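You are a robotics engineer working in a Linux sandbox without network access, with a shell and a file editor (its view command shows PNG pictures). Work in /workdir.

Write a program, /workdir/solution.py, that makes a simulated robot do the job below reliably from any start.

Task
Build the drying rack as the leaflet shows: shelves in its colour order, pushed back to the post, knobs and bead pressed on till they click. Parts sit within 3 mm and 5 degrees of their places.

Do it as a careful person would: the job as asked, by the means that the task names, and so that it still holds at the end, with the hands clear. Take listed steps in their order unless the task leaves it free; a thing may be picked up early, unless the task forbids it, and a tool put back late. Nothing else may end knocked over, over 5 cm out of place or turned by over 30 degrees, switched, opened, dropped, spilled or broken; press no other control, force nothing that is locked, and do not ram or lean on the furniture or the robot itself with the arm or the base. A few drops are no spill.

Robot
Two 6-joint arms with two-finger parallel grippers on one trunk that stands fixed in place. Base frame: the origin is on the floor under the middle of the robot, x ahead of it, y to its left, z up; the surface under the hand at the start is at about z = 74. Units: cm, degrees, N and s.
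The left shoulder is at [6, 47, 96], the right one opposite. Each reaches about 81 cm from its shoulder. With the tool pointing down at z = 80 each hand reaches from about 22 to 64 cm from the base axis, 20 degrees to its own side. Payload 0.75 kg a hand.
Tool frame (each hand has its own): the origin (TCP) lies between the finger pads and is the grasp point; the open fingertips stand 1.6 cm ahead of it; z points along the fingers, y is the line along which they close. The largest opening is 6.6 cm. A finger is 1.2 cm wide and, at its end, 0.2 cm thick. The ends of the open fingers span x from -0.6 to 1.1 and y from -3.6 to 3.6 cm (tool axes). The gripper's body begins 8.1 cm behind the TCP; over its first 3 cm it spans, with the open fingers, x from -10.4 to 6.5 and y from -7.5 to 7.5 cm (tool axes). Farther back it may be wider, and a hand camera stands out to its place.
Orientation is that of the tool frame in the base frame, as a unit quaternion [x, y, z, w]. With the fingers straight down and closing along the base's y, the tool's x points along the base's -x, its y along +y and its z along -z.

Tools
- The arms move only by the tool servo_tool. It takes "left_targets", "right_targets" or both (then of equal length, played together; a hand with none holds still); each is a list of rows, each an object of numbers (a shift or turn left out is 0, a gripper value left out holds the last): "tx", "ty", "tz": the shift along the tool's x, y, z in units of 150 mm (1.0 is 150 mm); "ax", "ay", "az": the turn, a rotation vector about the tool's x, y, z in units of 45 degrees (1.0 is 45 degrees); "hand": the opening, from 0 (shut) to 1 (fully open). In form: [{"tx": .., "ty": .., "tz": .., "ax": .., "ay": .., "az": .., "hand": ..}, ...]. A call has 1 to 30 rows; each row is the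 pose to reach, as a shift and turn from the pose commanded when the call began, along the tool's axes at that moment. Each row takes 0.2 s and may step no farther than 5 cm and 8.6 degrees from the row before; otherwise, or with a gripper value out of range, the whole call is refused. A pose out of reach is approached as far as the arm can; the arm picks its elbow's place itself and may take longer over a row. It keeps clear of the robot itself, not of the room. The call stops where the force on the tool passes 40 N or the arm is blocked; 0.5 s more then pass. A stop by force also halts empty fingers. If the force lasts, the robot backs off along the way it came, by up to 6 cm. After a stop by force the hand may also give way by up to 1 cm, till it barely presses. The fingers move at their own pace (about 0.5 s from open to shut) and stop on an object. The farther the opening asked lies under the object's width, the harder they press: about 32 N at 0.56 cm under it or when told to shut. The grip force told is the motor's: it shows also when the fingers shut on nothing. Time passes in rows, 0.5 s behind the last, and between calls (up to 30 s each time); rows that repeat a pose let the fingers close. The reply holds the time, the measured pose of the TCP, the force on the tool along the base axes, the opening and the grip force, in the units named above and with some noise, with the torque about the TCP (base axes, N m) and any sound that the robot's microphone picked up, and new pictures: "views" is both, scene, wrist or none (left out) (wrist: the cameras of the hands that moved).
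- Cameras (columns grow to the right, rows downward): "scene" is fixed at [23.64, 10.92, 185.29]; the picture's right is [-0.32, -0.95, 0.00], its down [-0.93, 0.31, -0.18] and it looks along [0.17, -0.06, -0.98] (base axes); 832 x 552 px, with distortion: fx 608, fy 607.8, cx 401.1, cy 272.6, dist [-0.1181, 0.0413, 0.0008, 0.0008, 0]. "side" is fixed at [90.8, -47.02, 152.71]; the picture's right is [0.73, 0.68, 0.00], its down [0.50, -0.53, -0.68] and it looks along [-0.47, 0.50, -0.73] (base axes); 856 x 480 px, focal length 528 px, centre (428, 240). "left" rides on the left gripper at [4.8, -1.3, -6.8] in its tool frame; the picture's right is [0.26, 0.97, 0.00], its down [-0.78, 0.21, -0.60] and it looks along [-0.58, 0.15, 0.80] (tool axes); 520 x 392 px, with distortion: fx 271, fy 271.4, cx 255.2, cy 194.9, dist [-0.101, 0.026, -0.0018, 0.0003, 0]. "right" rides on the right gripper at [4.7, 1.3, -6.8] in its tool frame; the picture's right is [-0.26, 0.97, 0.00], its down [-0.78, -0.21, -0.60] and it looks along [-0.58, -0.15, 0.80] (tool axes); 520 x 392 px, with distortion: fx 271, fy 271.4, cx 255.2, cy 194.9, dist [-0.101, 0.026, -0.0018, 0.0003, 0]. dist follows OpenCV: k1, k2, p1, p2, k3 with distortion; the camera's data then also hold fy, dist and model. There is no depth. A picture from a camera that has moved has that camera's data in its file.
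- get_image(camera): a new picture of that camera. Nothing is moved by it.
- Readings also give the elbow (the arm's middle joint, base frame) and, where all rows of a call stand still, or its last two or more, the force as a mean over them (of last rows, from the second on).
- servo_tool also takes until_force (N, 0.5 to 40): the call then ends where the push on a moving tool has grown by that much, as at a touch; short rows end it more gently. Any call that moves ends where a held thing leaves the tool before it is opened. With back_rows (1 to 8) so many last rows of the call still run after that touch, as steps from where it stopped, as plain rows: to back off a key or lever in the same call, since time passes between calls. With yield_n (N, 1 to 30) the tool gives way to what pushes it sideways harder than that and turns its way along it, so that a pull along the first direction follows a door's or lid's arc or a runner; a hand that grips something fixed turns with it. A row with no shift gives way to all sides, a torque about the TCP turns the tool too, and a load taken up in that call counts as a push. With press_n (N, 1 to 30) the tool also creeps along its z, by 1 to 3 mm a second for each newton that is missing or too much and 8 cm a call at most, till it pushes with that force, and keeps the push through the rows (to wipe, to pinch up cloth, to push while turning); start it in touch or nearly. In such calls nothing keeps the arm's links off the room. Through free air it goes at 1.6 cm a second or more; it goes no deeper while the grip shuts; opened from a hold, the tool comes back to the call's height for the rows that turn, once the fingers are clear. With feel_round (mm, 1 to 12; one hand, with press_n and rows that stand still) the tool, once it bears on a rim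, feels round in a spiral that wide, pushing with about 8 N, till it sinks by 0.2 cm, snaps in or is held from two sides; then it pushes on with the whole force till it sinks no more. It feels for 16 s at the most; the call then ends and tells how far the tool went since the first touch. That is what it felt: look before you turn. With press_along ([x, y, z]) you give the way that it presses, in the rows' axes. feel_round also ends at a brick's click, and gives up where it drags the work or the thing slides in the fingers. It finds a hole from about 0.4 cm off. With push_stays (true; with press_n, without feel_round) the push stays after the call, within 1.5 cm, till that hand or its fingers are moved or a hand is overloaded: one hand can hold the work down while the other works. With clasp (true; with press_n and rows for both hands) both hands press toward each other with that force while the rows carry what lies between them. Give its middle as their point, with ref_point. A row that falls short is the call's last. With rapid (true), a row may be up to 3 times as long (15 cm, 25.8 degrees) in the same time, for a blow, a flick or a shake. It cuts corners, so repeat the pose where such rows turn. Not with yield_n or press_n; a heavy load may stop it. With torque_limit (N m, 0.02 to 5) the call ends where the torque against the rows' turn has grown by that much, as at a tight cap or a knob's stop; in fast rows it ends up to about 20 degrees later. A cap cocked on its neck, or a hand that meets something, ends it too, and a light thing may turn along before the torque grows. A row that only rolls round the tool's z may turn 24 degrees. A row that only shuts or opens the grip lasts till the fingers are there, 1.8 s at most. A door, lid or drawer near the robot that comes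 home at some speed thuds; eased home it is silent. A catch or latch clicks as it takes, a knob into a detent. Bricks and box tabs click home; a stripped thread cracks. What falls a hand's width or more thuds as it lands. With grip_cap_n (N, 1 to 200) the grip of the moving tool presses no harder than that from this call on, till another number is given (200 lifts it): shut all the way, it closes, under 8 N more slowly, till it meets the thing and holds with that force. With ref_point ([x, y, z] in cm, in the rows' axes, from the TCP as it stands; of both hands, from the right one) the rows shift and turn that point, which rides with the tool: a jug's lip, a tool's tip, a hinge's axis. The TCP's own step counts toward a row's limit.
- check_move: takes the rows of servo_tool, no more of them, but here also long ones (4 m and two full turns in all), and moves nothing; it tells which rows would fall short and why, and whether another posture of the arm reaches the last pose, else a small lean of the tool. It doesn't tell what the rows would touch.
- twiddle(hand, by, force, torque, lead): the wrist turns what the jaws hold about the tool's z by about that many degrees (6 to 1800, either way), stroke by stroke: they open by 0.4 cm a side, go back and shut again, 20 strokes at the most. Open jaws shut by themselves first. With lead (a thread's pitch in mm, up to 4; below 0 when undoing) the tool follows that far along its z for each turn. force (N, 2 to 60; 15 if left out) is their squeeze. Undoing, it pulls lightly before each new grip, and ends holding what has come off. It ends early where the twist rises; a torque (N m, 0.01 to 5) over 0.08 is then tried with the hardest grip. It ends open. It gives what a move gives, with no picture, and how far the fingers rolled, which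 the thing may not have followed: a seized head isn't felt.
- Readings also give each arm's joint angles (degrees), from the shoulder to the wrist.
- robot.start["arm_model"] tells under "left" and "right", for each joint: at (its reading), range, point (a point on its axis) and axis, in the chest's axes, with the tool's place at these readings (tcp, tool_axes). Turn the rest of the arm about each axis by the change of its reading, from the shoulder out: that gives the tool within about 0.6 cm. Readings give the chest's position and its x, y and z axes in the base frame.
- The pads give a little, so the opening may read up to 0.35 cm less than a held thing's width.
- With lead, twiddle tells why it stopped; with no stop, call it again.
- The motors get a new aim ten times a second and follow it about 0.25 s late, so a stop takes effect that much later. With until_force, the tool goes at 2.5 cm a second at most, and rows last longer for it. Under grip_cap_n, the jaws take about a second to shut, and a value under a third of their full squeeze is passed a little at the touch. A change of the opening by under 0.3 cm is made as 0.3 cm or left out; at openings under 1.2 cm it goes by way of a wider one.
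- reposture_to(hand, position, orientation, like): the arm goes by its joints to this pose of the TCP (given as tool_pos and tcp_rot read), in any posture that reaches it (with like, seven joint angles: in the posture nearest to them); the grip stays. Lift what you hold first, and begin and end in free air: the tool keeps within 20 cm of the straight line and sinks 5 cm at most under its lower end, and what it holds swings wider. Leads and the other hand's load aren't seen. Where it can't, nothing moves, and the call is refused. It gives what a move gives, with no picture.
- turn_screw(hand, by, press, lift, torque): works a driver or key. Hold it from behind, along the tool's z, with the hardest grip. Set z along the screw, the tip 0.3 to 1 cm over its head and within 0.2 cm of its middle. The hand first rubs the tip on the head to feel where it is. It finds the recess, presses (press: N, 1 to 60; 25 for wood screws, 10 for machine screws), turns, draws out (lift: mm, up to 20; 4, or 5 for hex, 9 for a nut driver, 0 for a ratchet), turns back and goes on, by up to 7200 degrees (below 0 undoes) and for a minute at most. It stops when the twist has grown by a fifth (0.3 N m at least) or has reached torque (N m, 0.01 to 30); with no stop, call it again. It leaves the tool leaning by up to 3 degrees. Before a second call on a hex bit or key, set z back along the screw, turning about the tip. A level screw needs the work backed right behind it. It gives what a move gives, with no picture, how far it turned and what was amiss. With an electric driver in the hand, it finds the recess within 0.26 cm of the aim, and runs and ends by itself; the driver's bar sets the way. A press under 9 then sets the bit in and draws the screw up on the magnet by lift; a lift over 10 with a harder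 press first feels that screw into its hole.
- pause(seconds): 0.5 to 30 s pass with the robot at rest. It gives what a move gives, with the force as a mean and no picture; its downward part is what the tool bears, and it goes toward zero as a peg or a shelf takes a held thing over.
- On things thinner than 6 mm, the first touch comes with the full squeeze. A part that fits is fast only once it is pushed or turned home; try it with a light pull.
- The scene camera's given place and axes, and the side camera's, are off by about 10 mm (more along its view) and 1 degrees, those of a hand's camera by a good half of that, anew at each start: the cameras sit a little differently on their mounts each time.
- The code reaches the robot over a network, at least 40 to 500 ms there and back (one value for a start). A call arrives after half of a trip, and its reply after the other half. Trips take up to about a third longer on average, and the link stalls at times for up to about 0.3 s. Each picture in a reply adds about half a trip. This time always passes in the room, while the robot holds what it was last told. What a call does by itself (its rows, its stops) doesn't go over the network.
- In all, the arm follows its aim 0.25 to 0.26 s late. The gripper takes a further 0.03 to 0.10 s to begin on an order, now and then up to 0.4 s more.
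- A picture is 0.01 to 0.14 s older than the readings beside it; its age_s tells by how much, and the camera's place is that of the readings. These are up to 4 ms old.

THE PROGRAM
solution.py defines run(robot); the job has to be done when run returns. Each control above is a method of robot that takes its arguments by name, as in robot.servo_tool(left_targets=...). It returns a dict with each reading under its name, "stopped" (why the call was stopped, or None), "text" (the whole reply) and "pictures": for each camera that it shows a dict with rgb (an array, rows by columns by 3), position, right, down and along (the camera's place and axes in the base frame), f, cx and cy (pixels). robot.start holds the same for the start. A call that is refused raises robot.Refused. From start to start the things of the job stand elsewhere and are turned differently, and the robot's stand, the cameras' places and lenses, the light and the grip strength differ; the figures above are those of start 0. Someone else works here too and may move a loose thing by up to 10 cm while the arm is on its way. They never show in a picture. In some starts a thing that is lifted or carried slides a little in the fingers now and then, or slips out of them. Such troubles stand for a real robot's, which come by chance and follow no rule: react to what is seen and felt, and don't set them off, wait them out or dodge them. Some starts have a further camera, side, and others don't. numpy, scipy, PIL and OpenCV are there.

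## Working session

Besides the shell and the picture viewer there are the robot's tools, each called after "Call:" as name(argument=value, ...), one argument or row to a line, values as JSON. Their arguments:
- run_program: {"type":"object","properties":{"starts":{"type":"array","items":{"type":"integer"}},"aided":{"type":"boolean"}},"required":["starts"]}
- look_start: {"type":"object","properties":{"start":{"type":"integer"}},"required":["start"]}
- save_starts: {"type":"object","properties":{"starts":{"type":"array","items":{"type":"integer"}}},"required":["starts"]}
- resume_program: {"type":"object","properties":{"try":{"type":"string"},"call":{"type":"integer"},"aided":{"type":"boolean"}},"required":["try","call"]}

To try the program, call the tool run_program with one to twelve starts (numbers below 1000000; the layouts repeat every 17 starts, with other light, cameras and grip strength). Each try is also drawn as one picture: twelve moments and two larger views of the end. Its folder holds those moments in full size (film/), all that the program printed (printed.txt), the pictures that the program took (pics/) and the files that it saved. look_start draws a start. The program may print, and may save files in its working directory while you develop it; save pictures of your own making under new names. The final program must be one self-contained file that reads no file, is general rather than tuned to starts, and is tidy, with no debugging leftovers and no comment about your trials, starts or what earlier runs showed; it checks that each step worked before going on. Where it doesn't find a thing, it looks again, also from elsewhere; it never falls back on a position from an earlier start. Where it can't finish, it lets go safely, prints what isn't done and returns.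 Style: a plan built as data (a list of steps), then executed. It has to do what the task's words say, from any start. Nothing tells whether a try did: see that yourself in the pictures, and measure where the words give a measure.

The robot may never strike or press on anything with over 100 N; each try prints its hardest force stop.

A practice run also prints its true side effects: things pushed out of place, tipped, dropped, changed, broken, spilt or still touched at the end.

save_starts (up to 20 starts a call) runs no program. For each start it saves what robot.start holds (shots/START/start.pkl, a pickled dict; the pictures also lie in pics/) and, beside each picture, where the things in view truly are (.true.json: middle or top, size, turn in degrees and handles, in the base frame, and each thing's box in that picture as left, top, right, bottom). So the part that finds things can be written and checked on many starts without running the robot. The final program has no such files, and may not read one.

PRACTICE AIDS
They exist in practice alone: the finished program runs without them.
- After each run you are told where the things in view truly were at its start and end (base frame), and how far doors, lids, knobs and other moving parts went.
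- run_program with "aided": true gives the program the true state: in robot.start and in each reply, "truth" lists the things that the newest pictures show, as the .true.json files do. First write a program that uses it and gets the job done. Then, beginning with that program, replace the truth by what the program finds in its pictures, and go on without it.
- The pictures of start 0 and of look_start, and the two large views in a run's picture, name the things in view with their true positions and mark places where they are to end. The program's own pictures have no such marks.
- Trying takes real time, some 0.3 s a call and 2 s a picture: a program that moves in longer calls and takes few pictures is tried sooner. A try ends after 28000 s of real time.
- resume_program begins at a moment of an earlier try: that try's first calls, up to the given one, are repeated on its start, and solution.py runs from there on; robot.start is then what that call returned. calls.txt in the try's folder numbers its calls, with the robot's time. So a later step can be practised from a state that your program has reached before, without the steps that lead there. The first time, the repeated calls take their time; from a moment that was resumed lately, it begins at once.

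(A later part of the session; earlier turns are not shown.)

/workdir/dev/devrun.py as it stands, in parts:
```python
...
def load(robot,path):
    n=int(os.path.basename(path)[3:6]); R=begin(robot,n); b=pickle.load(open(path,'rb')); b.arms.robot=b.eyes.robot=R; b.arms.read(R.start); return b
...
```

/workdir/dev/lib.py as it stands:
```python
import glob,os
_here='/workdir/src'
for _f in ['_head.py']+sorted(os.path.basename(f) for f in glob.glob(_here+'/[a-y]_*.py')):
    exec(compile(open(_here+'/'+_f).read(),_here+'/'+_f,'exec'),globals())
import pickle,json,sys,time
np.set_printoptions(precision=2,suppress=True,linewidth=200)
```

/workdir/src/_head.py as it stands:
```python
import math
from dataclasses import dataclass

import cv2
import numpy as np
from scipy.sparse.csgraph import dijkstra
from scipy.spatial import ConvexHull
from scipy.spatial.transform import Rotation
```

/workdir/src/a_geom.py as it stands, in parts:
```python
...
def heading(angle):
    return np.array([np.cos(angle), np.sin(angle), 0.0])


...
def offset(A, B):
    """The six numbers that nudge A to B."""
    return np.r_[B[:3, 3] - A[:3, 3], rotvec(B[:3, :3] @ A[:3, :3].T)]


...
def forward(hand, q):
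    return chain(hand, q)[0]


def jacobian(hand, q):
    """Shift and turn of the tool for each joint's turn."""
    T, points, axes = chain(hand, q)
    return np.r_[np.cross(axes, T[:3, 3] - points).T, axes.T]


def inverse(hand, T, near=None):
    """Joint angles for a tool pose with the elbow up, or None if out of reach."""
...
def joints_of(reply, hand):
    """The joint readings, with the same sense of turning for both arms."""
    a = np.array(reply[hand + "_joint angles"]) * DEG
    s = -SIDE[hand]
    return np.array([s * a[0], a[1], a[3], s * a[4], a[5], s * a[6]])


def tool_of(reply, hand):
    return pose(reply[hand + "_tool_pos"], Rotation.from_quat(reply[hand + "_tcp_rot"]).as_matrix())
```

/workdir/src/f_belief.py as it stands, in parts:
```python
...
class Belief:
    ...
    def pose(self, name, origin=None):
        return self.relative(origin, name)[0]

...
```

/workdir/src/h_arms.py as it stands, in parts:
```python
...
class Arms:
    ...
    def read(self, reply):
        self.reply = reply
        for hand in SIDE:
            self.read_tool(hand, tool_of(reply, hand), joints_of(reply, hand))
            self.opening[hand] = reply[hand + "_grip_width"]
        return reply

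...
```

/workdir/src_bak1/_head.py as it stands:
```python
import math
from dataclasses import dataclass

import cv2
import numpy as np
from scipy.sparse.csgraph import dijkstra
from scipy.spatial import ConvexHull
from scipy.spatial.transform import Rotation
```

Call:
run_program(
  starts=[0,15,9],
  aided=true,
)

```text
start 0: the program ran to its end; ended at 38 s after 18 calls; force stops 0; side effects: none; picture: runs/018_start0/film.png
truly, at the start (base frame, cm): rack base middle [51.2, 2.3, 75.0], turned -22.0 degrees; side panel middle [54.0, 43.1, 85.4], turned -90.0 degrees; side panel middle [51.9, -39.0, 85.4], turned 87.0 degrees; stop post middle [50.5, 19.5, 82.1], turned -90.0 degrees; yoke middle [55.4, -25.1, 76.0], turned -93.0 degrees; handle rod middle [57.1, 27.9, 76.1], turned 0.0 degrees; slatted shelf middle [40.0, 20.5, 75.5], turned 95.0 degrees; slatted shelf middle [35.4, -33.3, 75.5], turned -93.0 degrees; slatted shelf middle [37.3, 48.2, 75.4], turned 90.0 degrees; slatted shelf middle [36.2, -18.8, 75.5], turned -93.0 degrees; end bead middle [49.3, -15.3, 75.7], turned 177.0 degrees; shelf knob middle [61.6, 16.3, 75.2], turned 131.0 degrees; shelf knob middle [46.6, -10.9, 75.3], turned -178.0 degrees; shelf knob middle [63.3, 24.3, 74.9], turned 24.0 degrees; shelf knob middle [48.2, -27.5, 75.5], turned -37.0 degrees; rack board middle [42.6, -26.4, 75.1], turned -93.0 degrees
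truly, at the end (base frame, cm): rack base middle [51.0, 2.4, 75.0], turned -23.0 degrees; side panel middle [54.0, 43.1, 85.4], turned -90.0 degrees; side panel middle [51.9, -39.0, 85.4], turned 87.0 degrees; stop post middle [50.5, 19.5, 82.1], turned -90.0 degrees; yoke middle [55.4, -25.1, 76.0], turned -93.0 degrees; handle rod middle [57.1, 27.9, 76.1], turned 0.0 degrees; slatted shelf middle [40.0, 20.5, 75.5], turned 95.0 degrees; slatted shelf middle [35.4, -33.3, 75.5], turned -93.0 degrees; slatted shelf middle [37.3, 48.2, 75.4], turned 90.0 degrees; slatted shelf middle [36.2, -18.8, 75.5], turned -93.0 degrees; end bead middle [49.3, -15.3, 75.7], turned 177.0 degrees; shelf knob middle [61.6, 16.3, 75.2], turned 131.0 degrees; shelf knob middle [46.6, -10.9, 75.3], turned -178.0 degrees; shelf knob middle [63.3, 24.3, 74.9], turned 24.0 degrees; shelf knob middle [48.2, -27.5, 75.5], turned -37.0 degrees; rack board middle [44.0, 31.0, 75.1], turned -90.0 degrees
failed base Trouble('the fingers did not get down to the base')

start 15: the program ran to its end; ended at 109 s after 83 calls; force stops 0; side effects: none; picture: runs/018_start15/film.png
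truly, at the start (base frame, cm): rack base middle [49.6, -3.4, 75.0], turned -90.0 degrees; side panel middle [49.0, 38.1, 85.4], turned -90.0 degrees; side panel middle [49.0, -44.1, 85.4], turned 90.0 degrees; stop post middle [45.5, 14.5, 82.1], turned -90.0 degrees; yoke middle [51.8, -30.0, 76.0], turned -90.0 degrees; handle rod middle [52.1, 22.9, 76.1], turned 0.0 degrees; slatted shelf middle [32.2, 18.7, 75.5], turned -90.0 degrees; slatted shelf middle [32.2, -39.3, 75.5], turned -90.0 degrees; slatted shelf middle [31.0, 40.8, 75.5], turned 169.0 degrees; slatted shelf middle [32.2, -24.7, 75.5], turned -90.0 degrees; end bead middle [45.1, -20.5, 75.7], turned -180.0 degrees; shelf knob middle [46.1, 18.3, 75.5], turned 0.0 degrees; shelf knob middle [34.8, -13.0, 74.9], turned -35.0 degrees; shelf knob middle [58.1, 26.2, 74.9], turned 79.0 degrees; shelf knob middle [45.0, -36.0, 75.5], turned 90.0 degrees; rack board middle [39.0, 26.0, 75.1], turned -90.0 degrees
truly, at the end (base frame, cm): rack base middle [45.2, 0.8, 75.0], turned -91.0 degrees; side panel middle [44.5, 6.5, 85.2], turned -91.0 degrees; side panel middle [49.0, -44.1, 85.4], turned 90.0 degrees; stop post middle [45.5, 14.5, 82.1], turned -90.0 degrees; yoke middle [51.8, -30.0, 76.0], turned -90.0 degrees; handle rod middle [52.1, 22.9, 76.1], turned 0.0 degrees; slatted shelf middle [32.2, 18.7, 75.5], turned -90.0 degrees; slatted shelf middle [32.2, -39.3, 75.5], turned -90.0 degrees; slatted shelf middle [31.0, 40.8, 75.5], turned 169.0 degrees; slatted shelf middle [32.2, -24.7, 75.5], turned -90.0 degrees; end bead middle [45.1, -20.5, 75.7], turned -180.0 degrees; shelf knob middle [46.1, 18.3, 75.5], turned 1.0 degrees; shelf knob middle [34.8, -13.0, 74.9], turned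 -35.0 degrees; shelf knob middle [58.1, 26.2, 74.9], turned 79.0 degrees; shelf knob middle [45.0, -36.0, 75.5], turned 90.0 degrees; rack board middle [39.0, -32.0, 75.1], turned -90.0 degrees
failed right panel Missing('the right panel is not where it was')

start 9: the program ran to its end; ended at 374 s after 324 calls; force stops 0; side effects: dry post is still touched; dry side0 is still touched; picture: runs/018_start9/film.png
truly, at the start (base frame, cm): rack base middle [41.2, -5.2, 75.0], turned 16.0 degrees; side panel middle [49.0, 38.1, 85.4], turned -90.0 degrees; side panel middle [49.0, -44.1, 85.4], turned 90.0 degrees; stop post middle [45.5, 14.5, 82.1], turned -90.0 degrees; yoke middle [51.8, -30.0, 76.0], turned -90.0 degrees; handle rod middle [52.1, 22.9, 76.1], turned 0.0 degrees; slatted shelf middle [32.2, 18.7, 75.5], turned -90.0 degrees; slatted shelf middle [31.5, -40.8, 75.5], turned -166.0 degrees; slatted shelf middle [31.5, 39.2, 75.5], turned -159.0 degrees; slatted shelf middle [32.2, -24.7, 75.5], turned -90.0 degrees; end bead middle [45.2, -20.5, 75.7], turned -180.0 degrees; shelf knob middle [48.1, 29.5, 75.5], turned 117.0 degrees; shelf knob middle [43.1, -27.6, 75.5], turned -152.0 degrees; shelf knob middle [56.3, 12.9, 75.2], turned -53.0 degrees; shelf knob middle [43.1, -48.7, 74.9], turned -56.0 degrees; rack board middle [39.0, -32.0, 75.1], turned -90.0 degrees
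truly, at the end (base frame, cm): rack base middle [44.3, 1.0, 75.0], turned -87.0 degrees; side panel middle [43.3, 7.0, 85.2], turned -87.0 degrees; side panel middle [43.8, -4.8, 85.1], turned 93.0 degrees; stop post middle [50.1, 1.2, 83.7], turned -129.0 degrees; yoke middle [51.8, -30.0, 76.0], turned -90.0 degrees; handle rod middle [52.1, 22.9, 76.1], turned 0.0 degrees; slatted shelf middle [32.2, 18.7, 75.5], turned -90.0 degrees; slatted shelf middle [31.5, -40.8, 75.5], turned -166.0 degrees; slatted shelf middle [31.5, 39.2, 75.5], turned -159.0 degrees; slatted shelf middle [32.2, -24.7, 75.5], turned -90.0 degrees; end bead middle [45.2, -20.5, 75.7], turned -180.0 degrees; shelf knob middle [48.1, 29.5, 75.5], turned 117.0 degrees; shelf knob middle [43.1, -27.6, 75.5], turned -152.0 degrees; shelf knob middle [56.3, 12.9, 75.2], turned -53.0 degrees; shelf knob middle [43.1, -48.7, 74.9], turned -56.0 degrees; leaflet middle [74.4, -3.7, 87.3], turned -88.0 degrees
failed post Trouble('the post does not go in')
```

```bash
cd /workdir; tail -12 runs/018_start0/log.txt | cut -c1-200; echo; grep -v "^ *[0-9]* *[0-9.]* *see scene" runs/018_start15/log.txt | sed -n '14,62p' | cut -c1-190
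```

```text
    save(b,name); log('STEP',name); f()
                                    ~^^
  File "/workdir/src/m_rack.py", line 157, in square_base
    self.drag(hold, path[:count])
    ~~~~~~~~~^^^^^^^^^^^^^^^^^^^^
  File "/workdir/src/m_rack.py", line 163, in drag
    self.take(hold)
    ~~~~~~~~~^^^^^^
  File "/workdir/src/k_hands.py", line 242, in take
    raise Trouble("the fingers did not get down to the " + name)
lib.Trouble: the fingers did not get down to the base


  24   37.4   see right base sup 0.84 n 429 far 14 sur 1 [ 0.02 -0.    0.01  0.08 -0.19  0.04]
  28   42.7   miss take [ 0.06 -0.05 -0.12]
  29   43.7   note grip base 2.18 for 2.22, force 33.0
  35   50.8   see right base sup 0.87 n 435 far 14 sur 0 [-0.02 -0.06 -0.07  0.11 -0.55  0.69]
  35   50.8 STEP left panel
  35   50.8   note choice left panel left cost 0.1 grip 13 stops 2
  37   53.3   see left left panel sup 0.87 n 695 far 17 sur 3 [-0.19 -0.07 -0.27  0.19 -0.31  0.2 ]
  42   59.5   miss take [-0.12 -0.01 -0.05]
  44   61.5   note grip left panel 0.86 for 0.86, force 33.5
  46   63.3   see left left panel sup 0.73 n 491 far 10 sur 4 [ 0.19  0.03 -0.13 -0.25  0.83  0.08]
  49   72.3   see left base sup 0.85 n 103 far 31 sur 2 [-0.   -0.28 -0.09  0.39  0.01  0.43]
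  49   72.3   see left left panel sup 0.74 n 498 far 10 sur 1 [ 0.03  0.01 -0.05 -0.02  0.04  0.08]
  50   72.3   see right base sup 0.83 n 495 far 19 sur 3 [-0.16  0.2   0.13 -0.48  0.2  -0.17]
  50   72.3   see right left panel sup 0.76 n 584 far 18 sur 7 [-0.1   0.18  0.26 -0.13 -0.15 -0.43]
  50   72.3   nose  3.87 [-0.58  0.09  0.  ] [0.16 1.15 0.35] [-8.1, 9.0, -3.0] base [45.11  0.82 76.  ] [ 0.01 -0.04 -1.36]
  50   72.3   note peck left panel 1.6 [0 0]
  52   75.3   see left base sup 0.79 n 150 far 29 sur 2 [-0.07 -0.05  0.14  0.05  0.29  0.18]
  52   75.3   see left left panel sup 0.73 n 497 far 10 sur 2 [ 0.03  0.04 -0.06 -0.1   0.07  0.11]
  53   75.3   see right base sup 0.82 n 429 far 18 sur 2 [-0.   -0.01  0.   -0.21  0.3  -0.1 ]
  53   75.3   see right left panel sup 0.75 n 585 far 18 sur 2 [-0.05  0.03  0.07  0.04 -0.2  -0.17]
  53   75.3   nose  2.25 [ 0.01  0.33 -0.  ] [ 0.23  0.09 -0.04] [2.8, -3.9, 1.4] base [45.1   0.81 76.  ] [ 0.03 -0.06 -1.35]
  55   78.6   see left base sup 0.82 n 157 far 29 sur 2 [-0.07 -0.04  0.12  0.03  0.31  0.2 ]
  55   78.6   see left left panel sup 0.76 n 570 far 12 sur 2 [ 0.06  0.03 -0.06 -0.05  0.18  0.11]
  56   78.6   see right base sup 0.82 n 426 far 18 sur 1 [ 0.01 -0.02 -0.   -0.16  0.27 -0.08]
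  56   78.6   see right left panel sup 0.75 n 595 far 17 sur 1 [-0.01  0.    0.01  0.09 -0.18 -0.17]
  56   78.6   nose  2.11 [ 0.02 -0.07 -0.  ] [-0.28  0.19 -0.08] [3.3, -3.5, 2.7] base [45.1  0.8 76. ] [ 0.04 -0.08 -1.34]
  58   81.4   see left base sup 0.83 n 158 far 28 sur 2 [-0.04 -0.05  0.1   0.07  0.29  0.16]
  58   81.4   see left left panel sup 0.80 n 642 far 13 sur 4 [ 0.09  0.04 -0.05 -0.12  0.22  0.24]
  59   81.4   see right base sup 0.82 n 423 far 18 sur 1 [ 0.01 -0.   -0.   -0.16  0.26 -0.05]
  59   81.4   see right left panel sup 0.73 n 585 far 18 sur 1 [-0.02  0.01  0.01  0.05 -0.07  0.  ]
  59   81.4   nose  1.54 [ 0.13  0.09 -0.  ] [-0.09 -0.04  0.06] [2.4, -3.8, 5.3] base [45.09  0.8  76.  ] [ 0.06 -0.09 -1.32]
  59   81.4   note peck left panel 1.6 [0 0]
  61   84.7   see left base sup 0.75 n 197 far 28 sur 3 [-0.01 -0.05  0.1   0.2  -0.01  0.14]
  61   84.7   see left left panel sup 0.80 n 644 far 13 sur 2 [ 0.05  0.04 -0.04 -0.1   0.13  0.16]
  62   84.7   see right base sup 0.83 n 424 far 18 sur 1 [ 0.   -0.   -0.01 -0.1   0.27 -0.04]
  62   84.7   see right left panel sup 0.74 n 598 far 17 sur 1 [-0.02 -0.    0.01  0.09 -0.21 -0.05]
  62   84.7   nose  2.13 [ 0.1  -0.06 -0.  ] [-0.31  0.11  0.18] [3.1, -3.7, 1.4] base [45.08  0.8  76.  ] [ 0.06 -0.1  -1.34]
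  64   87.8   see left base sup 0.80 n 154 far 29 sur 2 [-0.08 -0.05  0.1   0.1   0.27  0.09]
  64   87.8   see left left panel sup 0.80 n 662 far 13 sur 2 [ 0.04  0.05 -0.04 -0.16  0.09  0.11]
  65   87.8   see right base sup 0.83 n 431 far 18 sur 1 [ 0.02 -0.01 -0.   -0.1   0.22 -0.04]
  65   87.8   see right left panel sup 0.75 n 597 far 17 sur 1 [-0.03 -0.01 -0.    0.11 -0.2  -0.05]
  65   87.8   nose  2.33 [ 0.   -0.03  0.  ] [-0.29  0.2   0.06] [3.1, -4.0, 2.4] base [45.08  0.79 76.  ] [ 0.07 -0.1  -1.34]
  67   90.8   see left base sup 0.84 n 158 far 28 sur 3 [-0.07 -0.05  0.13  0.1   0.33  0.13]
  67   90.8   see left left panel sup 0.88 n 660 far 13 sur 10 [ 0.15  0.03  0.04 -0.04  0.29  0.48]
  68   90.8   see right base sup 0.82 n 397 far 18 sur 1 [ 0.01 -0.    0.01 -0.11  0.23 -0.01]
  68   90.8   see right left panel sup 0.73 n 590 far 17 sur 3 [ 0.08 -0.03  0.02  0.01  0.15  0.14]
  68   90.8   nose  1.48 [ 0.13  0.01 -0.  ] [-0.23  0.22 -0.1 ] [5.1, -7.4, 12.6] base [45.09  0.79 75.99] [ 0.08 -0.11 -1.32]
  68   90.8   note peck left panel 1.6 [0.11 0.  ]
  70   94.1   see left base sup 0.80 n 155 far 28 sur 2 [-0.05 -0.06  0.1   0.21  0.23  0.19]
```

```bash
cd /workdir; grep -E "STEP|nose|peck|seat" runs/018_start9/log.txt | cut -c1-170 | head -70
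```

```text
   0    0.0 STEP survey
   9   18.1 STEP base
  35   55.7 STEP left panel
  47   73.9   nose  3.17 [-0.67  0.06 -0.  ] [ 0.3   1.69 -0.12] [7.5, -8.4, 0.3] base [44.43  1.06 76.  ] [ 0.03 -0.    2.62]
  47   73.9   note peck left panel 1.6 [0 0]
  50   76.8   nose  1.97 [-0.41  0.27  0.  ] [-0.16  0.64  0.44] [7.4, -8.3, 1.2] base [44.43  1.05 76.  ] [ 0.05 -0.01  2.62]
  53   79.9   nose  2.24 [-0.06  0.1   0.  ] [-0.08  0.38  0.15] [6.6, -7.9, 0.2] base [44.43  1.03 76.  ] [ 0.06 -0.02  2.61]
  56   83.0   nose  1.98 [-0.16 -0.01  0.  ] [-0.28  0.45  0.24] [1.8, -2.1, -1.9] base [44.43  1.01 76.  ] [ 0.08 -0.02  2.61]
  59   85.9   nose  1.50 [ 0.02  0.01 -0.  ] [-0.33  0.24 -0.05] [8.9, -8.7, 8.1] base [44.44  1.01 76.  ] [ 0.08 -0.03  2.64]
  59   85.9   note peck left panel 1.6 [0 0]
  62   89.1   nose  1.88 [-0.01 -0.09  0.  ] [-0.35  0.33  0.03] [6.9, -8.6, 0.2] base [44.44  1.01 76.  ] [ 0.1  -0.04  2.64]
  65   92.1   nose  1.74 [-0.16  0.05 -0.  ] [-0.4   0.31  0.33] [6.5, -8.2, 1.0] base [44.44  1.   76.  ] [ 0.11 -0.04  2.63]
  68   95.1   nose  2.34 [0.08 0.09 0.  ] [-0.14  0.14  0.11] [5.9, -6.3, 1.6] base [44.44  1.   76.  ] [ 0.12 -0.04  2.62]
  71   97.9   nose  1.56 [ 0.18  0.12 -0.  ] [-0.05  0.05 -0.16] [7.6, -8.2, 8.5] base [44.45  0.99 76.  ] [ 0.13 -0.04  2.62]
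  71   97.9   note peck left panel 1.6 [0.11 0.  ]
  74  101.0   nose  2.22 [-0.06  0.07  0.  ] [-0.24  0.35  0.07] [7.1, -6.6, 1.4] base [44.44  0.99 76.  ] [ 0.13 -0.05  2.62]
  77  104.1   nose  2.10 [-0.21 -0.03  0.  ] [-0.38  0.52  0.05] [6.0, -7.5, 2.0] base [44.44  0.99 76.  ] [ 0.14 -0.05  2.64]
  80  107.1   nose  2.35 [-0.08  0.01 -0.  ] [-0.21  0.41 -0.03] [5.9, -5.9, 2.2] base [44.44  0.99 76.  ] [ 0.14 -0.05  2.62]
  83  110.0   nose  1.47 [-0.02  0.03  0.  ] [-0.28  0.23 -0.02] [5.9, -7.4, 6.9] base [44.45  0.99 76.  ] [ 0.15 -0.05  2.64]
  83  110.0   note peck left panel 1.6 [-0.05  0.1 ]
  86  113.2   nose  2.25 [ 0.08  0.15 -0.  ] [-0.14  0.09 -0.14] [4.7, -6.0, 1.8] base [44.45  0.99 76.  ] [ 0.16 -0.05  2.63]
  89  116.1   nose  1.58 [0.21 0.21 0.  ] [-0.31 -0.21  0.06] [9.1, -7.9, 10.5] base [44.45  0.98 76.  ] [ 0.16 -0.06  2.61]
  89  116.1   note peck left panel 1.6 [-0.06 -0.1 ]
  92  119.3   nose  2.20 [ 0.21 -0.14  0.  ] [-0.27  0.19 -0.09] [4.7, -6.1, 1.9] base [44.45  0.98 76.  ] [ 0.17 -0.06  2.6 ]
  95  122.4   nose  2.12 [ 0.12 -0.13  0.  ] [-0.31  0.16  0.27] [2.5, -2.2, 0.4] base [44.44  0.98 76.  ] [ 0.17 -0.06  2.61]
  98  125.3   nose  1.12 [ 0.   -0.03 -0.  ] [-0.08  0.38  0.02] [4.5, -4.8, 2.1] base [44.44  0.99 76.  ] [ 0.18 -0.06  2.66]
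 101  128.1   nose -0.04 [-0.01  0.01 -0.  ] [-0.34  0.2   0.14] [8.5, -9.1, 7.4] base [44.44  0.99 76.  ] [ 0.19 -0.06  2.68]
 105  131.9   seat left panel [ 0.03 -0.04  0.   -0.47 -0.1   0.24]
 105  131.9 STEP right panel
 120  154.3   nose  3.80 [0.5  0.12 0.  ] [ 0.32 -1.09  0.04] [-10.1, -13.6, -5.6] base [44.4   0.95 75.99] [-0.09 -0.1   2.54]
 120  154.3   note peck right panel 1.6 [0 0]
 123  157.3   nose  2.52 [0.02 0.21 0.  ] [ 0.24 -0.2  -0.23] [2.3, 3.4, 2.7] base [44.4   0.96 75.99] [-0.11 -0.11  2.51]
 126  160.4   nose  1.84 [ 0.11 -0.15 -0.  ] [-0.35 -0.28 -0.08] [-4.5, -4.2, -2.7] base [44.41  0.96 75.99] [-0.12 -0.11  2.52]
 129  163.6   nose  2.00 [-0.03 -0.09 -0.  ] [-0.12 -0.11  0.09] [4.3, 5.0, 2.0] base [44.41  0.95 75.99] [-0.13 -0.1   2.51]
 132  166.5   nose  1.56 [-0.1   0.09  0.  ] [-0.07  0.08 -0.19] [5.6, 9.1, 12.9] base [44.42  0.96 75.98] [-0.15 -0.1   2.44]
 132  166.5   note peck right panel 1.6 [0 0]
 135  169.8   nose  1.63 [ 0.09 -0.17 -0.  ] [-0.42 -0.28  0.01] [2.2, 2.0, -0.3] base [44.43  0.97 75.98] [-0.17 -0.1   2.35]
 138  173.0   nose  1.93 [-0.01 -0.19 -0.  ] [-0.36 -0.17 -0.14] [5.2, 5.5, 2.5] base [44.43  0.98 75.98] [-0.19 -0.1   2.35]
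 141  176.2   nose  2.15 [0.18 0.1  0.  ] [ 0.04 -0.46 -0.  ] [4.3, 6.4, 2.7] base [44.43  0.98 75.98] [-0.2 -0.1  2.4]
 144  179.3   nose  1.50 [-0.04  0.01  0.  ] [-0.21 -0.22 -0.25] [5.0, 8.9, 12.2] base [44.44  0.97 75.98] [-0.21 -0.1   2.39]
 144  179.3   note peck right panel 1.6 [0.11 0.  ]
 147  182.8   nose  1.76 [-0.05 -0.03  0.  ] [-0.13 -0.31 -0.05] [4.5, 6.1, 1.9] base [44.45  0.98 75.98] [-0.22 -0.1   2.36]
 150  185.8   nose  1.52 [-0.17  0.01 -0.  ] [-0.22 -0.14  0.02] [5.9, 8.8, 11.6] base [44.45  0.98 75.98] [-0.23 -0.1   2.37]
 150  185.8   note peck right panel 1.6 [-0.05  0.1 ]
 153  189.2   nose  2.06 [0.11 0.08 0.  ] [-0.38 -0.22 -0.3 ] [2.1, 2.8, 1.6] base [44.45  0.98 75.98] [-0.24 -0.1   2.41]
 156  192.2   nose  1.57 [-0.19  0.14 -0.  ] [0.08 0.08 0.19] [6.1, 8.0, 12.5] base [44.45  0.97 75.98] [-0.25 -0.1   2.36]
 156  192.2   note peck right panel 1.6 [-0.06 -0.1 ]
 159  195.4   nose  2.09 [-0.08 -0.13  0.  ] [-0.22  0.   -0.09] [1.7, 2.9, 0.3] base [44.46  0.98 75.98] [-0.25 -0.1   2.38]
 162  198.6   nose  1.99 [-0.06 -0.18  0.  ] [-0.27 -0.   -0.21] [5.7, 5.3, 1.6] base [44.45  0.98 75.98] [-0.25 -0.1   2.42]
 165  201.7   nose  2.28 [-0.05 -0.16  0.  ] [-0.22  0.02 -0.01] [4.0, 5.5, 2.7] base [44.46  0.98 75.98] [-0.26 -0.1   2.38]
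 168  204.8   nose  0.96 [ 0.01 -0.12  0.  ] [-0.04  0.05 -0.06] [4.4, 5.8, 1.7] base [44.46  0.98 75.98] [-0.27 -0.09  2.4 ]
 171  207.7   nose  0.07 [ 0.02 -0.11 -0.  ] [ 0.05  0.14 -0.01] [2.4, 3.7, 3.0] base [44.46  0.98 75.98] [-0.27 -0.09  2.42]
 175  211.6   seat right panel [-0.02 -0.13  0.03 -0.26  0.26 -0.09]
 175  211.6 STEP post
 189  235.8   nose  4.79 [-1.85 -0.3   0.  ] [-2.1   8.2   0.86] [-11.8, 10.4, -2.0] base [44.52  0.94 75.96] [-0.22 -0.12  2.69]
 189  235.8   note peck post 1.8 [0 0]
 192  239.1   nose  1.89 [-0.2  -0.44  0.  ] [-1.16  1.05 -0.78] [4.4, -4.3, 4.5] base [44.54  0.93 75.96] [-0.21 -0.13  2.71]
 195  242.6   nose  2.27 [-0.12 -0.11 -0.  ] [-0.28  0.42 -0.41] [2.4, -2.9, 2.8] base [44.53  0.94 75.96] [-0.21 -0.14  2.75]
 198  245.6   nose  2.53 [-0.14 -0.   -0.  ] [-0.48  0.44  0.1 ] [4.3, -4.0, 1.8] base [44.53  0.93 75.96] [-0.2  -0.15  2.77]
 201  248.5   nose  1.78 [-0.02 -0.02 -0.  ] [-0.59  0.79  0.54] [8.3, -7.2, 8.3] base [44.55  0.93 75.96] [-0.2  -0.15  2.72]
 201  248.5   note peck post 1.8 [0 0]
 204  252.0   nose  2.54 [ 0.04  0.15 -0.  ] [0.52 0.03 0.3 ] [2.3, -1.5, 2.9] base [44.56  0.94 75.96] [-0.19 -0.14  2.67]
 207  254.9   nose  2.39 [-0.07  0.07  0.  ] [0.39 0.02 0.28] [5.2, -3.8, 1.4] base [44.57  0.93 75.96] [-0.19 -0.14  2.62]
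 210  258.0   nose  2.33 [-0.05 -0.04 -0.  ] [0.16 0.07 0.04] [4.7, -3.7, 1.2] base [44.55  0.93 75.96] [-0.18 -0.15  2.72]
 213  260.8   nose  1.73 [0.16 0.02 0.  ] [ 0.29 -0.3   0.44] [8.1, -5.4, 9.0] base [44.53  0.96 75.97] [-0.24 -0.18  2.89]
 213  260.8   note peck post 1.8 [0.11 0.  ]
 216  264.3   nose  2.45 [ 0.04  0.09 -0.  ] [-0.1  -0.31  0.12] [3.6, -3.2, 0.8] base [44.54  0.94 75.97] [-0.22 -0.18  2.83]
 219  267.2   nose  2.63 [-0.09  0.11  0.  ] [-0.07 -0.    0.31] [5.0, -3.1, 1.9] base [44.53  0.93 75.97] [-0.21 -0.19  2.78]
 222  270.1   nose  2.27 [-0.14  0.08  0.  ] [0.12 0.01 0.2 ] [5.3, -3.2, 2.2] base [44.53  0.93 75.97] [-0.19 -0.19  2.76]
 225  272.9   nose  1.77 [-0.08 -0.06  0.  ] [-0.39  0.81  0.63] [8.1, -6.1, 8.5] base [44.54  0.96 75.97] [-0.22 -0.19  2.73]
```

```bash
cd /workdir; cat dev/t23.py; cat > dev/t26.py <<'E'
from devrun import *
run,lo,hi,h=sys.argv[1],int(sys.argv[2]),int(sys.argv[3]),sys.argv[4]
C=pickle.load(open(f'/workdir/runs/{run}/calls.pkl','rb'))
st=[c for c in C if c[0]==1][0]
cmd=None; q=None
for n,k,kw,r in C:
    if 'time' not in r or h+'_tool_pos' not in r: continue
    qn=inverse(h,tool_of(r,h),joints_of(r,h)); rows=kw.get(h+'_targets')
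    if cmd is None:
        if rows: continue
        cmd=pickle.load(open(f'/workdir/shots/{sys.argv[5]}/start.pkl','rb')) and None
    q=qn
E
python dev/t23.py 018_start9 47 100 left 2>&1 | cut -c1-200 | head -40
```

```text
from lib import *
def track(run,lo,hi,hand):
    C=pickle.load(open(f'/workdir/runs/{run}/calls.pkl','rb')); cmd=None; out=[]
    for n,k,kw,r in C:
        if k!='servo_tool' or not lo<=n<=hi: continue
        rows=kw.get(hand+'_targets'); T=tool_of(r,hand); qn=inverse(hand,T,joints_of(r,hand))
        if cmd is None: cmd=T; qc=qn
        elif rows:
            row=rows[-1]; new=cmd@pose(np.array([row.get(a,0) for a in('tx','ty','tz')])*15,rot(np.array([row.get(a,0) for a in('ax','ay','az')])*45*DEG))
            qcn=inverse(hand,new,qn); out.append((n,len(rows),qcn-qc,qn-q,qcn-qn,r,qn)); cmd,qc=new,qcn
        q=qn
    return out
if __name__=='__main__':
    h=sys.argv[4]
    for n,k,dc,dq,lead,r,q in track(sys.argv[1],int(sys.argv[2]),int(sys.argv[3]),h): print(n,k,'dc',dc[:5]/DEG,'dq',dq[:5]/DEG,'lead',lead[:5]/DEG,r[h+'_contact_force'])
    print(q/DEG)
51 9 dc [-0.47 -0.   -0.16 -0.25  0.08] dq [-0.36 -0.02 -0.49 -0.04  0.28] lead [-0.11  0.02  0.33 -0.2  -0.2 ] [6.6, -7.9, 0.2]
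54 9 dc [-0.   -0.    0.15 -0.07 -0.09] dq [ 0.01 -0.06  0.54 -0.01 -0.31] lead [-0.12  0.08 -0.06 -0.26  0.02] [1.8, -2.1, -1.9]
57 8 dc [-0.1  -0.01  2.06  0.05 -2.14] dq [-0.1  -0.3   1.56  0.07 -1.89] lead [-0.11  0.37  0.44 -0.28 -0.22] [8.9, -8.7, 8.1]
60 10 dc [-0.07  0.   -1.64  0.14  1.56] dq [-0.1   0.01 -0.83 -0.02  0.98] lead [-0.09  0.36 -0.36 -0.12  0.36] [6.9, -8.6, 0.2]
63 9 dc [ 0.21  0.   -0.15 -0.03  0.16] dq [ 0.25  0.1   0.09 -0.02 -0.03] lead [-0.13  0.27 -0.6  -0.13  0.55] [6.5, -8.2, 1.0]
66 9 dc [-0.25 -0.   -0.21  0.03  0.17] dq [-0.23 -0.13 -0.85  0.12  0.59] lead [-0.15  0.4   0.04 -0.22  0.14] [5.9, -6.3, 1.6]
69 8 dc [-0.02 -0.02  2.23  0.06 -2.21] dq [-0.01 -0.05  1.57 -0.05 -1.77] lead [-0.16  0.43  0.7  -0.11 -0.31] [7.6, -8.2, 8.5]
72 9 dc [ 0.2   0.02 -2.01 -0.06  2.08] dq [ 0.04  0.06 -1.36  0.12  1.63] lead [ 0.01  0.39  0.06 -0.3   0.14] [7.1, -6.6, 1.4]
75 9 dc [ 0.    0.   -0.07 -0.04  0.06] dq [ 0.04 -0.07  0.32 -0.1  -0.01] lead [-0.03  0.46 -0.33 -0.23  0.21] [6.0, -7.5, 2.0]
78 9 dc [-0.11 -0.    0.   -0.03 -0.01] dq [-0.07 -0.13 -0.25  0.03  0.06] lead [-0.07  0.59 -0.07 -0.29  0.14] [5.9, -5.9, 2.2]
81 8 dc [ 0.14 -0.02  2.31 -0.   -2.28] dq [ 0.09 -0.05  1.77 -0.14 -1.9 ] lead [-0.03  0.62  0.47 -0.15 -0.24] [5.9, -7.4, 6.9]
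84 10 dc [-0.19  0.01 -1.9   0.09  1.6 ] dq [-0.02 -0.1  -1.3   0.09  1.16] lead [-0.2   0.73 -0.14 -0.15  0.21] [4.7, -6.0, 1.8]
87 8 dc [-0.04 -0.02  2.25  0.08 -2.23] dq [-0.06 -0.27  1.8   0.42 -2.13] lead [-0.18  0.98  0.31 -0.49  0.1 ] [9.1, -7.9, 10.5]
90 9 dc [-0.37 -0.25 -1.65  0.56  1.76] dq [-0.5  -0.   -1.18  0.22  1.62] lead [-0.06  0.73 -0.16 -0.15  0.23] [4.7, -6.1, 1.9]
93 9 dc [ 0.11 -0.02  0.03  0.04  0.03] dq [ 0.08 -0.08  0.25  0.01 -0.16] lead [-0.03  0.79 -0.38 -0.12  0.43] [2.5, -2.2, 0.4]
96 8 dc [-0.14 -0.1   2.34  0.08 -2.26] dq [-0.1   0.06  1.87  0.42 -1.8 ] lead [-0.07  0.63  0.09 -0.46 -0.03] [4.5, -4.8, 2.1]
99 8 dc [ 0.08 -0.02  2.12  0.15 -2.17] dq [ 0.16 -0.05  2.36  0.07 -2.62] lead [-0.14  0.66 -0.14 -0.39  0.41] [8.5, -9.1, 7.4]
[-48.53  35.96  58.82   4.43  79.88 -53.47]
```

```bash
cd /workdir; cat > dev/t26.py <<'E'
from lib import *
def series(run,hand,start=None):
    C=pickle.load(open(f'/workdir/runs/{run}/calls.pkl','rb')); out=[]; cmd=start
    for n,k,kw,r in C:
        if k!='servo_tool': continue
        rows=kw.get(hand+'_targets'); T=tool_of(r,hand); q=inverse(hand,T,joints_of(r,hand))
        if not rows or q is None: continue
        tau=-jacobian(hand,q).T@np.r_[r[hand+'_contact_force'],np.array(r[hand+'_moment'])*100]
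        D=[pose(np.array([row.get(a,0) for a in('tx','ty','tz')])*15,rot(np.array([row.get(a,0) for a in('ax','ay','az')])*45*DEG)) for row in rows]
        out.append((n,D,q,tau,r))
    return out
if __name__=='__main__':
    run,lo,hi,h=sys.argv[1],int(sys.argv[2]),int(sys.argv[3]),sys.argv[4]
    S=[s for s in series(run,h) if lo<=s[0]<=hi]; cmd=None
    for n,D,q,tau,r in S:
        qc=q+tau/STIFFNESS; Tc=forward(h,qc)
        if cmd is not None:
            e=offset(cmd@D[-1],Tc); rad=heading(q[0]); tan=np.cross(EZ,rad); M=np.array([rad,tan,EZ])
            print(n,len(D),'lead',(tau/STIFFNESS/DEG)[:5],'step err cm',M@e[:3],'deg',M@e[3:]/DEG,' moved',M@offset(cmd,cmd@D[-1])[:3])
        cmd=Tc
E
python dev/t26.py 018_start9 44 100 left; python dev/t26.py 018_start9 186 260 left
```

```text
48 8 lead [0.07 0.1  0.61 0.05 0.95] step err cm [0.1  0.02 0.66] deg [-0.07 -0.86 -0.1 ]  moved [ 0.12  0.29 -1.95]
51 9 lead [ 0.13 -0.05  0.49  0.04  0.88] step err cm [0.11 0.23 0.4 ] deg [ 0.2  -0.5   0.27]  moved [ 0.04 -0.53  0.08]
54 9 lead [ 0.04 -0.31 -0.03  0.04  0.21] step err cm [ 0.35 -0.06  0.39] deg [ 0.05 -1.35  0.09]  moved [-0.02 -0.02 -0.08]
57 8 lead [-0.14  1.1   1.24 -0.21  1.07] step err cm [-0.68 -0.25 -1.48] deg [-0.22  2.99 -0.28]  moved [ 0.01 -0.07 -1.07]
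60 10 lead [ 0.19 -0.04  0.54  0.09  0.95] step err cm [0.19 0.33 1.02] deg [ 0.15 -1.73  0.21]  moved [ 0.09 -0.02  0.86]
63 9 lead [0.21 0.09 0.58 0.09 0.91] step err cm [-0.02  0.05 -0.36] deg [-0.    0.26  0.22]  moved [-0.01  0.19  0.07]
66 9 lead [-0.01  0.16  0.52 -0.05  0.73] step err cm [ 0.17 -0.2   0.44] deg [-0.03 -0.53 -0.29]  moved [ 0.02 -0.23  0.11]
69 8 lead [ 0.01  1.15  1.19 -0.14  0.94] step err cm [-0.24 -0.04 -0.92] deg [-0.19  1.63 -0.13]  moved [-0.05 -0.   -1.15]
72 9 lead [-0.17  0.13  0.55 -0.14  0.82] step err cm [ 0.18 -0.26  0.93] deg [ 0.16 -1.55 -0.2 ]  moved [0.04 0.17 1.03]
75 9 lead [0.17 0.22 0.6  0.07 0.82] step err cm [-0.14  0.4  -0.25] deg [0.15 0.39 0.33]  moved [ 0.01 -0.01  0.03]
78 9 lead [-0.08  0.24  0.55 -0.1   0.7 ] step err cm [ 0.13 -0.24  0.26] deg [-0.11 -0.47 -0.31]  moved [ 0.   -0.12 -0.  ]
81 8 lead [0.15 0.91 0.97 0.02 0.76] step err cm [-0.12  0.17 -0.55] deg [-0.01  0.98 -0.01]  moved [-0.06  0.13 -1.19]
84 10 lead [0.15 0.2  0.49 0.06 0.65] step err cm [0.13 0.18 0.72] deg [ 0.05 -1.25  0.2 ]  moved [ 0.16 -0.15  0.99]
87 8 lead [-0.27  1.45  1.42 -0.3   1.05] step err cm [-0.37 -0.42 -1.21] deg [-0.04  1.95  0.2 ]  moved [-0.05 -0.01 -1.16]
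90 9 lead [0.16 0.21 0.51 0.08 0.65] step err cm [0.33 0.3  1.18] deg [ 0.08 -1.94 -0.28]  moved [ 0.05 -0.15  1.1 ]
93 9 lead [-0.08 -0.01  0.14 -0.02  0.2 ] step err cm [ 0.28 -0.3   0.36] deg [-0.16 -1.09  0.04]  moved [-0.02  0.12  0.  ]
96 8 lead [-0.02  0.24  0.46 -0.08  0.5 ] step err cm [-0.22  0.2  -0.32] deg [ 0.3   1.03 -0.01]  moved [-0.06 -0.11 -1.13]
99 8 lead [ 0.    1.06  1.26 -0.12  1.1 ] step err cm [-0.5   0.04 -1.3 ] deg [-0.12  1.96  0.27]  moved [-0.07  0.13 -1.09]
190 10 lead [0.02 0.78 0.74 0.27 0.53] step err cm [-1.28 -0.58 -2.63] deg [-0.03  4.4  -1.48]  moved [-0.17  0.43 -2.73]
193 11 lead [0.15 0.47 0.45 0.21 0.27] step err cm [0.19 0.14 0.61] deg [ 0.1  -0.88 -0.12]  moved [0.07 0.13 0.31]
196 9 lead [-0.02  0.32  0.48  0.18  0.43] step err cm [-0.14 -0.02 -0.39] deg [ 0.01  0.81 -0.15]  moved [ 0.15 -0.07  0.74]
199 8 lead [-0.18  1.52  1.47  0.54  1.09] step err cm [-0.51 -0.24 -1.52] deg [-0.02  1.93 -0.11]  moved [-0.13 -0.02 -1.2 ]
202 11 lead [-0.1   0.48  0.41  0.16  0.23] step err cm [ 0.68 -0.02  2.09] deg [-0.1  -2.88  0.1 ]  moved [0.06 0.19 0.51]
205 8 lead [-0.23  0.27  0.5   0.17  0.48] step err cm [-0.19  0.02 -0.62] deg [ 0.14  0.87 -0.21]  moved [-0.03 -0.1   0.6 ]
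208 9 lead [-0.14  0.23  0.45  0.12  0.43] step err cm [0.01 0.03 0.07] deg [-0.1   0.07  0.28]  moved [-0.01  0.   -0.01]
211 8 lead [-0.43  1.34  1.21  0.41  0.58] step err cm [-0.34 -0.31 -1.31] deg [-0.18  1.22 -0.7 ]  moved [-0.15  0.02 -1.08]
214 10 lead [-0.05  0.14  0.33  0.1   0.31] step err cm [0.53 0.38 1.61] deg [ 0.08 -1.77  0.85]  moved [0.21 0.15 1.08]
217 8 lead [-0.32  0.34  0.5   0.09  0.46] step err cm [-0.18 -0.28 -0.23] deg [-0.04  0.74 -0.2 ]  moved [-0.02 -0.03  0.02]
220 8 lead [-0.36  0.4   0.56  0.11  0.5 ] step err cm [-0.08  0.01 -0.39] deg [ 0.08 -0.   -0.09]  moved [-0.05 -0.03 -0.08]
223 8 lead [-0.34  1.52  1.44  0.57  0.98] step err cm [-0.32 -0.08 -1.14] deg [-0.08  1.49 -0.35]  moved [-0.2  -0.   -1.11]
226 9 lead [-0.1   0.25  0.42  0.14  0.35] step err cm [0.43 0.2  1.46] deg [ 0.14 -1.93  0.34]  moved [0.56 0.02 1.21]
229 8 lead [-0.61  1.34  1.33  0.46  0.73] step err cm [-0.44 -0.41 -0.96] deg [-0.32  1.22 -0.36]  moved [-0.18  0.05 -1.16]
232 9 lead [0.05 0.13 0.14 0.05 0.03] step err cm [0.67 0.81 1.36] deg [-0.   -1.83  0.98]  moved [-0.02 -0.09  1.08]
235 9 lead [0.12 0.13 0.33 0.13 0.27] step err cm [-0.05  0.05  0.09] deg [ 0.27  0.16 -0.28]  moved [-0.01 -0.05 -0.01]
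238 8 lead [-0.19  0.19  0.34  0.07  0.3 ] step err cm [-0.07 -0.35 -0.13] deg [ 0.01  0.14 -0.31]  moved [-0.03 -0.06 -0.05]
241 8 lead [-0.63  1.47  1.38  0.47  0.7 ] step err cm [-0.45 -0.53 -1.37] deg [-0.17  1.82 -0.13]  moved [-0.21 -0.01 -1.16]
244 9 lead [-0.03  0.2   0.43  0.17  0.38] step err cm [0.33 0.61 1.16] deg [ 0.16 -1.48  0.3 ]  moved [0.18 0.19 1.14]
247 9 lead [-0.2   0.22  0.47  0.14  0.43] step err cm [-0.07 -0.27 -0.07] deg [-0.01  0.12 -0.16]  moved [-0.02  0.04  0.  ]
250 9 lead [-0.39  0.26  0.48  0.13  0.47] step err cm [-0.07 -0.07 -0.18] deg [ 0.07 -0.02 -0.2 ]  moved [0.   0.07 0.01]
253 8 lead [-0.55  1.39  1.33  0.49  0.69] step err cm [-0.22 -0.13 -0.92] deg [-0.28  1.12  0.1 ]  moved [-0.2  -0.07 -0.97]
256 9 lead [-0.34  0.31  0.44  0.07  0.37] step err cm [0.34 0.22 1.11] deg [ 0.11 -1.45 -0.11]  moved [ 0.13 -0.19  1.11]
259 8 lead [0.08 1.11 0.61 0.33 0.05] step err cm [0.16 0.25 0.61] deg [ 0.11 -0.79  0.53]  moved [ 0.07  0.19 -2.  ]
```

```bash
cd /workdir; grep -E "nose|peck" runs/018_start9/log.txt | sed -n '70,200p' | grep -B0 -A0 -E "peck|nose  1\.[5-8]" | cut -c1-110; python - <<'E'
import cv2,numpy as np,re,glob
L=open('runs/018_start9/log.txt').read().split('\n'); ns=[int(l.split()[0]) for l in L if 'nose  1.7' in l and int(l.split()[0])>195][:8]
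ims=[]
for n in ns:
    im=cv2.imread('runs/018_start9/ov/%03d_right.jpg'%n); ims.append(im)
print(ns); cv2.imwrite('v/m.png',np.hstack([ims[0],cv2.imread('runs/018_start9/ov/%03d_left.jpg'%(ns[0]-1))]))
E
```

```text
 243  291.2   note peck post 1.8 [0.06 0.1 ]
--
 255  303.8   note peck post 1.8 [-0.11  0.  ]
--
 261  310.0   note peck post 1.8 [ 0.06 -0.1 ]
--
 270  319.4   note peck post 1.8 [0.2 0. ]
--
 279  328.4   note peck post 1.8 [-0.1   0.17]
--
 291  340.8   note peck post 1.8 [-0.1  -0.17]
--
 303  352.7   note peck post 1.8 [0.1  0.17]
--
 309  358.8   note peck post 1.8 [-0.2  0. ]
--
 318  367.6   note peck post 1.8 [ 0.1  -0.17]
[201, 213, 225]
```

View /workdir/v/m.png

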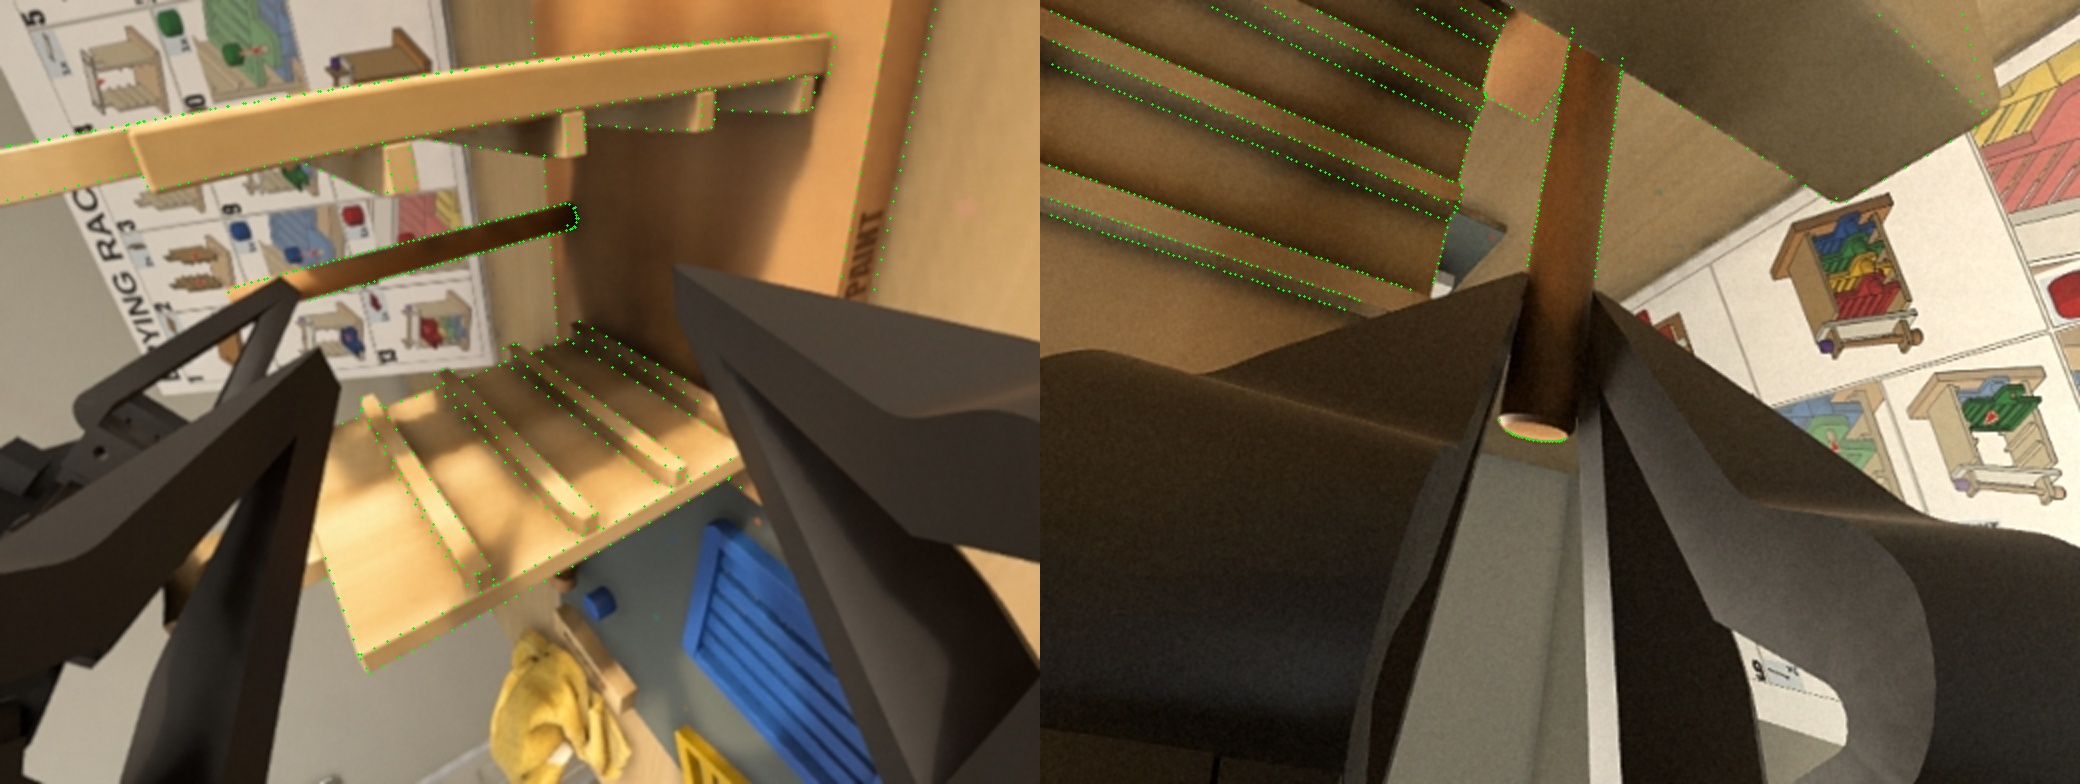

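```bash
cd /workdir; grep -E "nose|peck|choice" runs/018_start9/log.txt | sed -n '74,200p' | grep -B1 -E "peck" | grep nose | cut -c1-150; grep "choice post" runs/018_start9/log.txt; grep -E "see (left|right) post" runs/018_start9/log.txt | cut -c1-120 | sed -n '1,8p'
```

```text
 243  291.2   nose  2.17 [ 0.6   0.19 -0.  ] [ 0.58 -1.38  1.17] [9.5, -5.5, 9.6] base [44.53  0.95 75.98] [-0.14 -0.22  2.8 ]
 255  303.8   nose  2.06 [0.44 0.46 0.  ] [ 0.73 -1.44  1.03] [9.0, -5.5, 9.1] base [44.44  0.97 76.09] [-0.19 -0.42  3.27]
 261  310.0   nose  2.09 [0.52 0.14 0.  ] [ 0.44 -0.94  0.4 ] [-0.1, -0.2, 7.3] base [44.51  0.97 76.02] [-0.14 -0.22  3.01]
 270  319.4   nose  2.04 [ 0.48  0.28 -0.  ] [ 0.38 -1.35  0.76] [9.5, -4.7, 11.2] base [44.47  0.97 76.09] [-0.19 -0.55  3.24]
 279  328.4   nose  2.16 [0.39 0.38 0.  ] [ 1.   -1.7   0.91] [7.9, -6.1, 10.6] base [44.43  0.95 76.11] [-0.26 -0.2   3.24]
 291  340.8   nose  1.98 [0.4  0.14 0.  ] [-0.03 -0.76  0.35] [-1.5, 0.4, 4.8] base [44.51  0.94 76.06] [-0.25 -0.37  3.01]
 303  352.7   nose  2.19 [ 0.56  0.25 -0.  ] [ 0.89 -1.54  0.88] [9.9, -5.6, 9.9] base [44.54  0.95 76.  ] [-0.17 -0.25  2.88]
 309  358.8   nose  2.11 [0.43 0.39 0.  ] [ 0.68 -1.91  0.77] [9.4, -5.6, 9.5] base [44.49  1.02 76.07] [ 0.17 -0.38  3.28]
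 318  367.6   nose  2.06 [0.58 0.06 0.  ] [ 0.35 -0.85  0.4 ] [-0.3, 0.3, 7.4] base [44.54  0.96 76.03] [-0.08 -0.26  2.92]
 175  211.6   note choice post left cost 0.5 grip 7 stops 2
 177  217.5   see left post sup 0.74 n 116 far 15 sur 5 [ 0.04  0.06 -0.03  0.3  -0.23 -0.53]
 185  226.3   see left post sup 0.89 n 116 far 12 sur 1 [ 0.06 -0.02 -0.03  0.33  0.2   0.27]
 188  235.8   see left post sup 0.79 n 114 far 12 sur 49 [ 0.34 -0.14 -0.35  1.77  0.85  1.21]
 189  235.8   see right post sup 0.87 n 115 far 23 sur 17 [-0.01  0.59  0.13 -0.84  0.    1.3 ]
 191  239.1   see left post sup 0.92 n 102 far 11 sur 5 [-0.12  0.03 -0.09 -0.17 -0.04 -0.5 ]
 192  239.1   see right post sup 0.87 n 115 far 23 sur 15 [ 0.13  0.3   0.1  -0.49 -0.04  1.25]
 194  242.6   see left post sup 0.94 n 105 far 11 sur 2 [-0.08  0.02 -0.04  0.03 -0.04 -0.37]
 195  242.6   see right post sup 0.86 n 113 far 23 sur 3 [ 0.01  0.06  0.06 -0.08  0.07  0.28]
```

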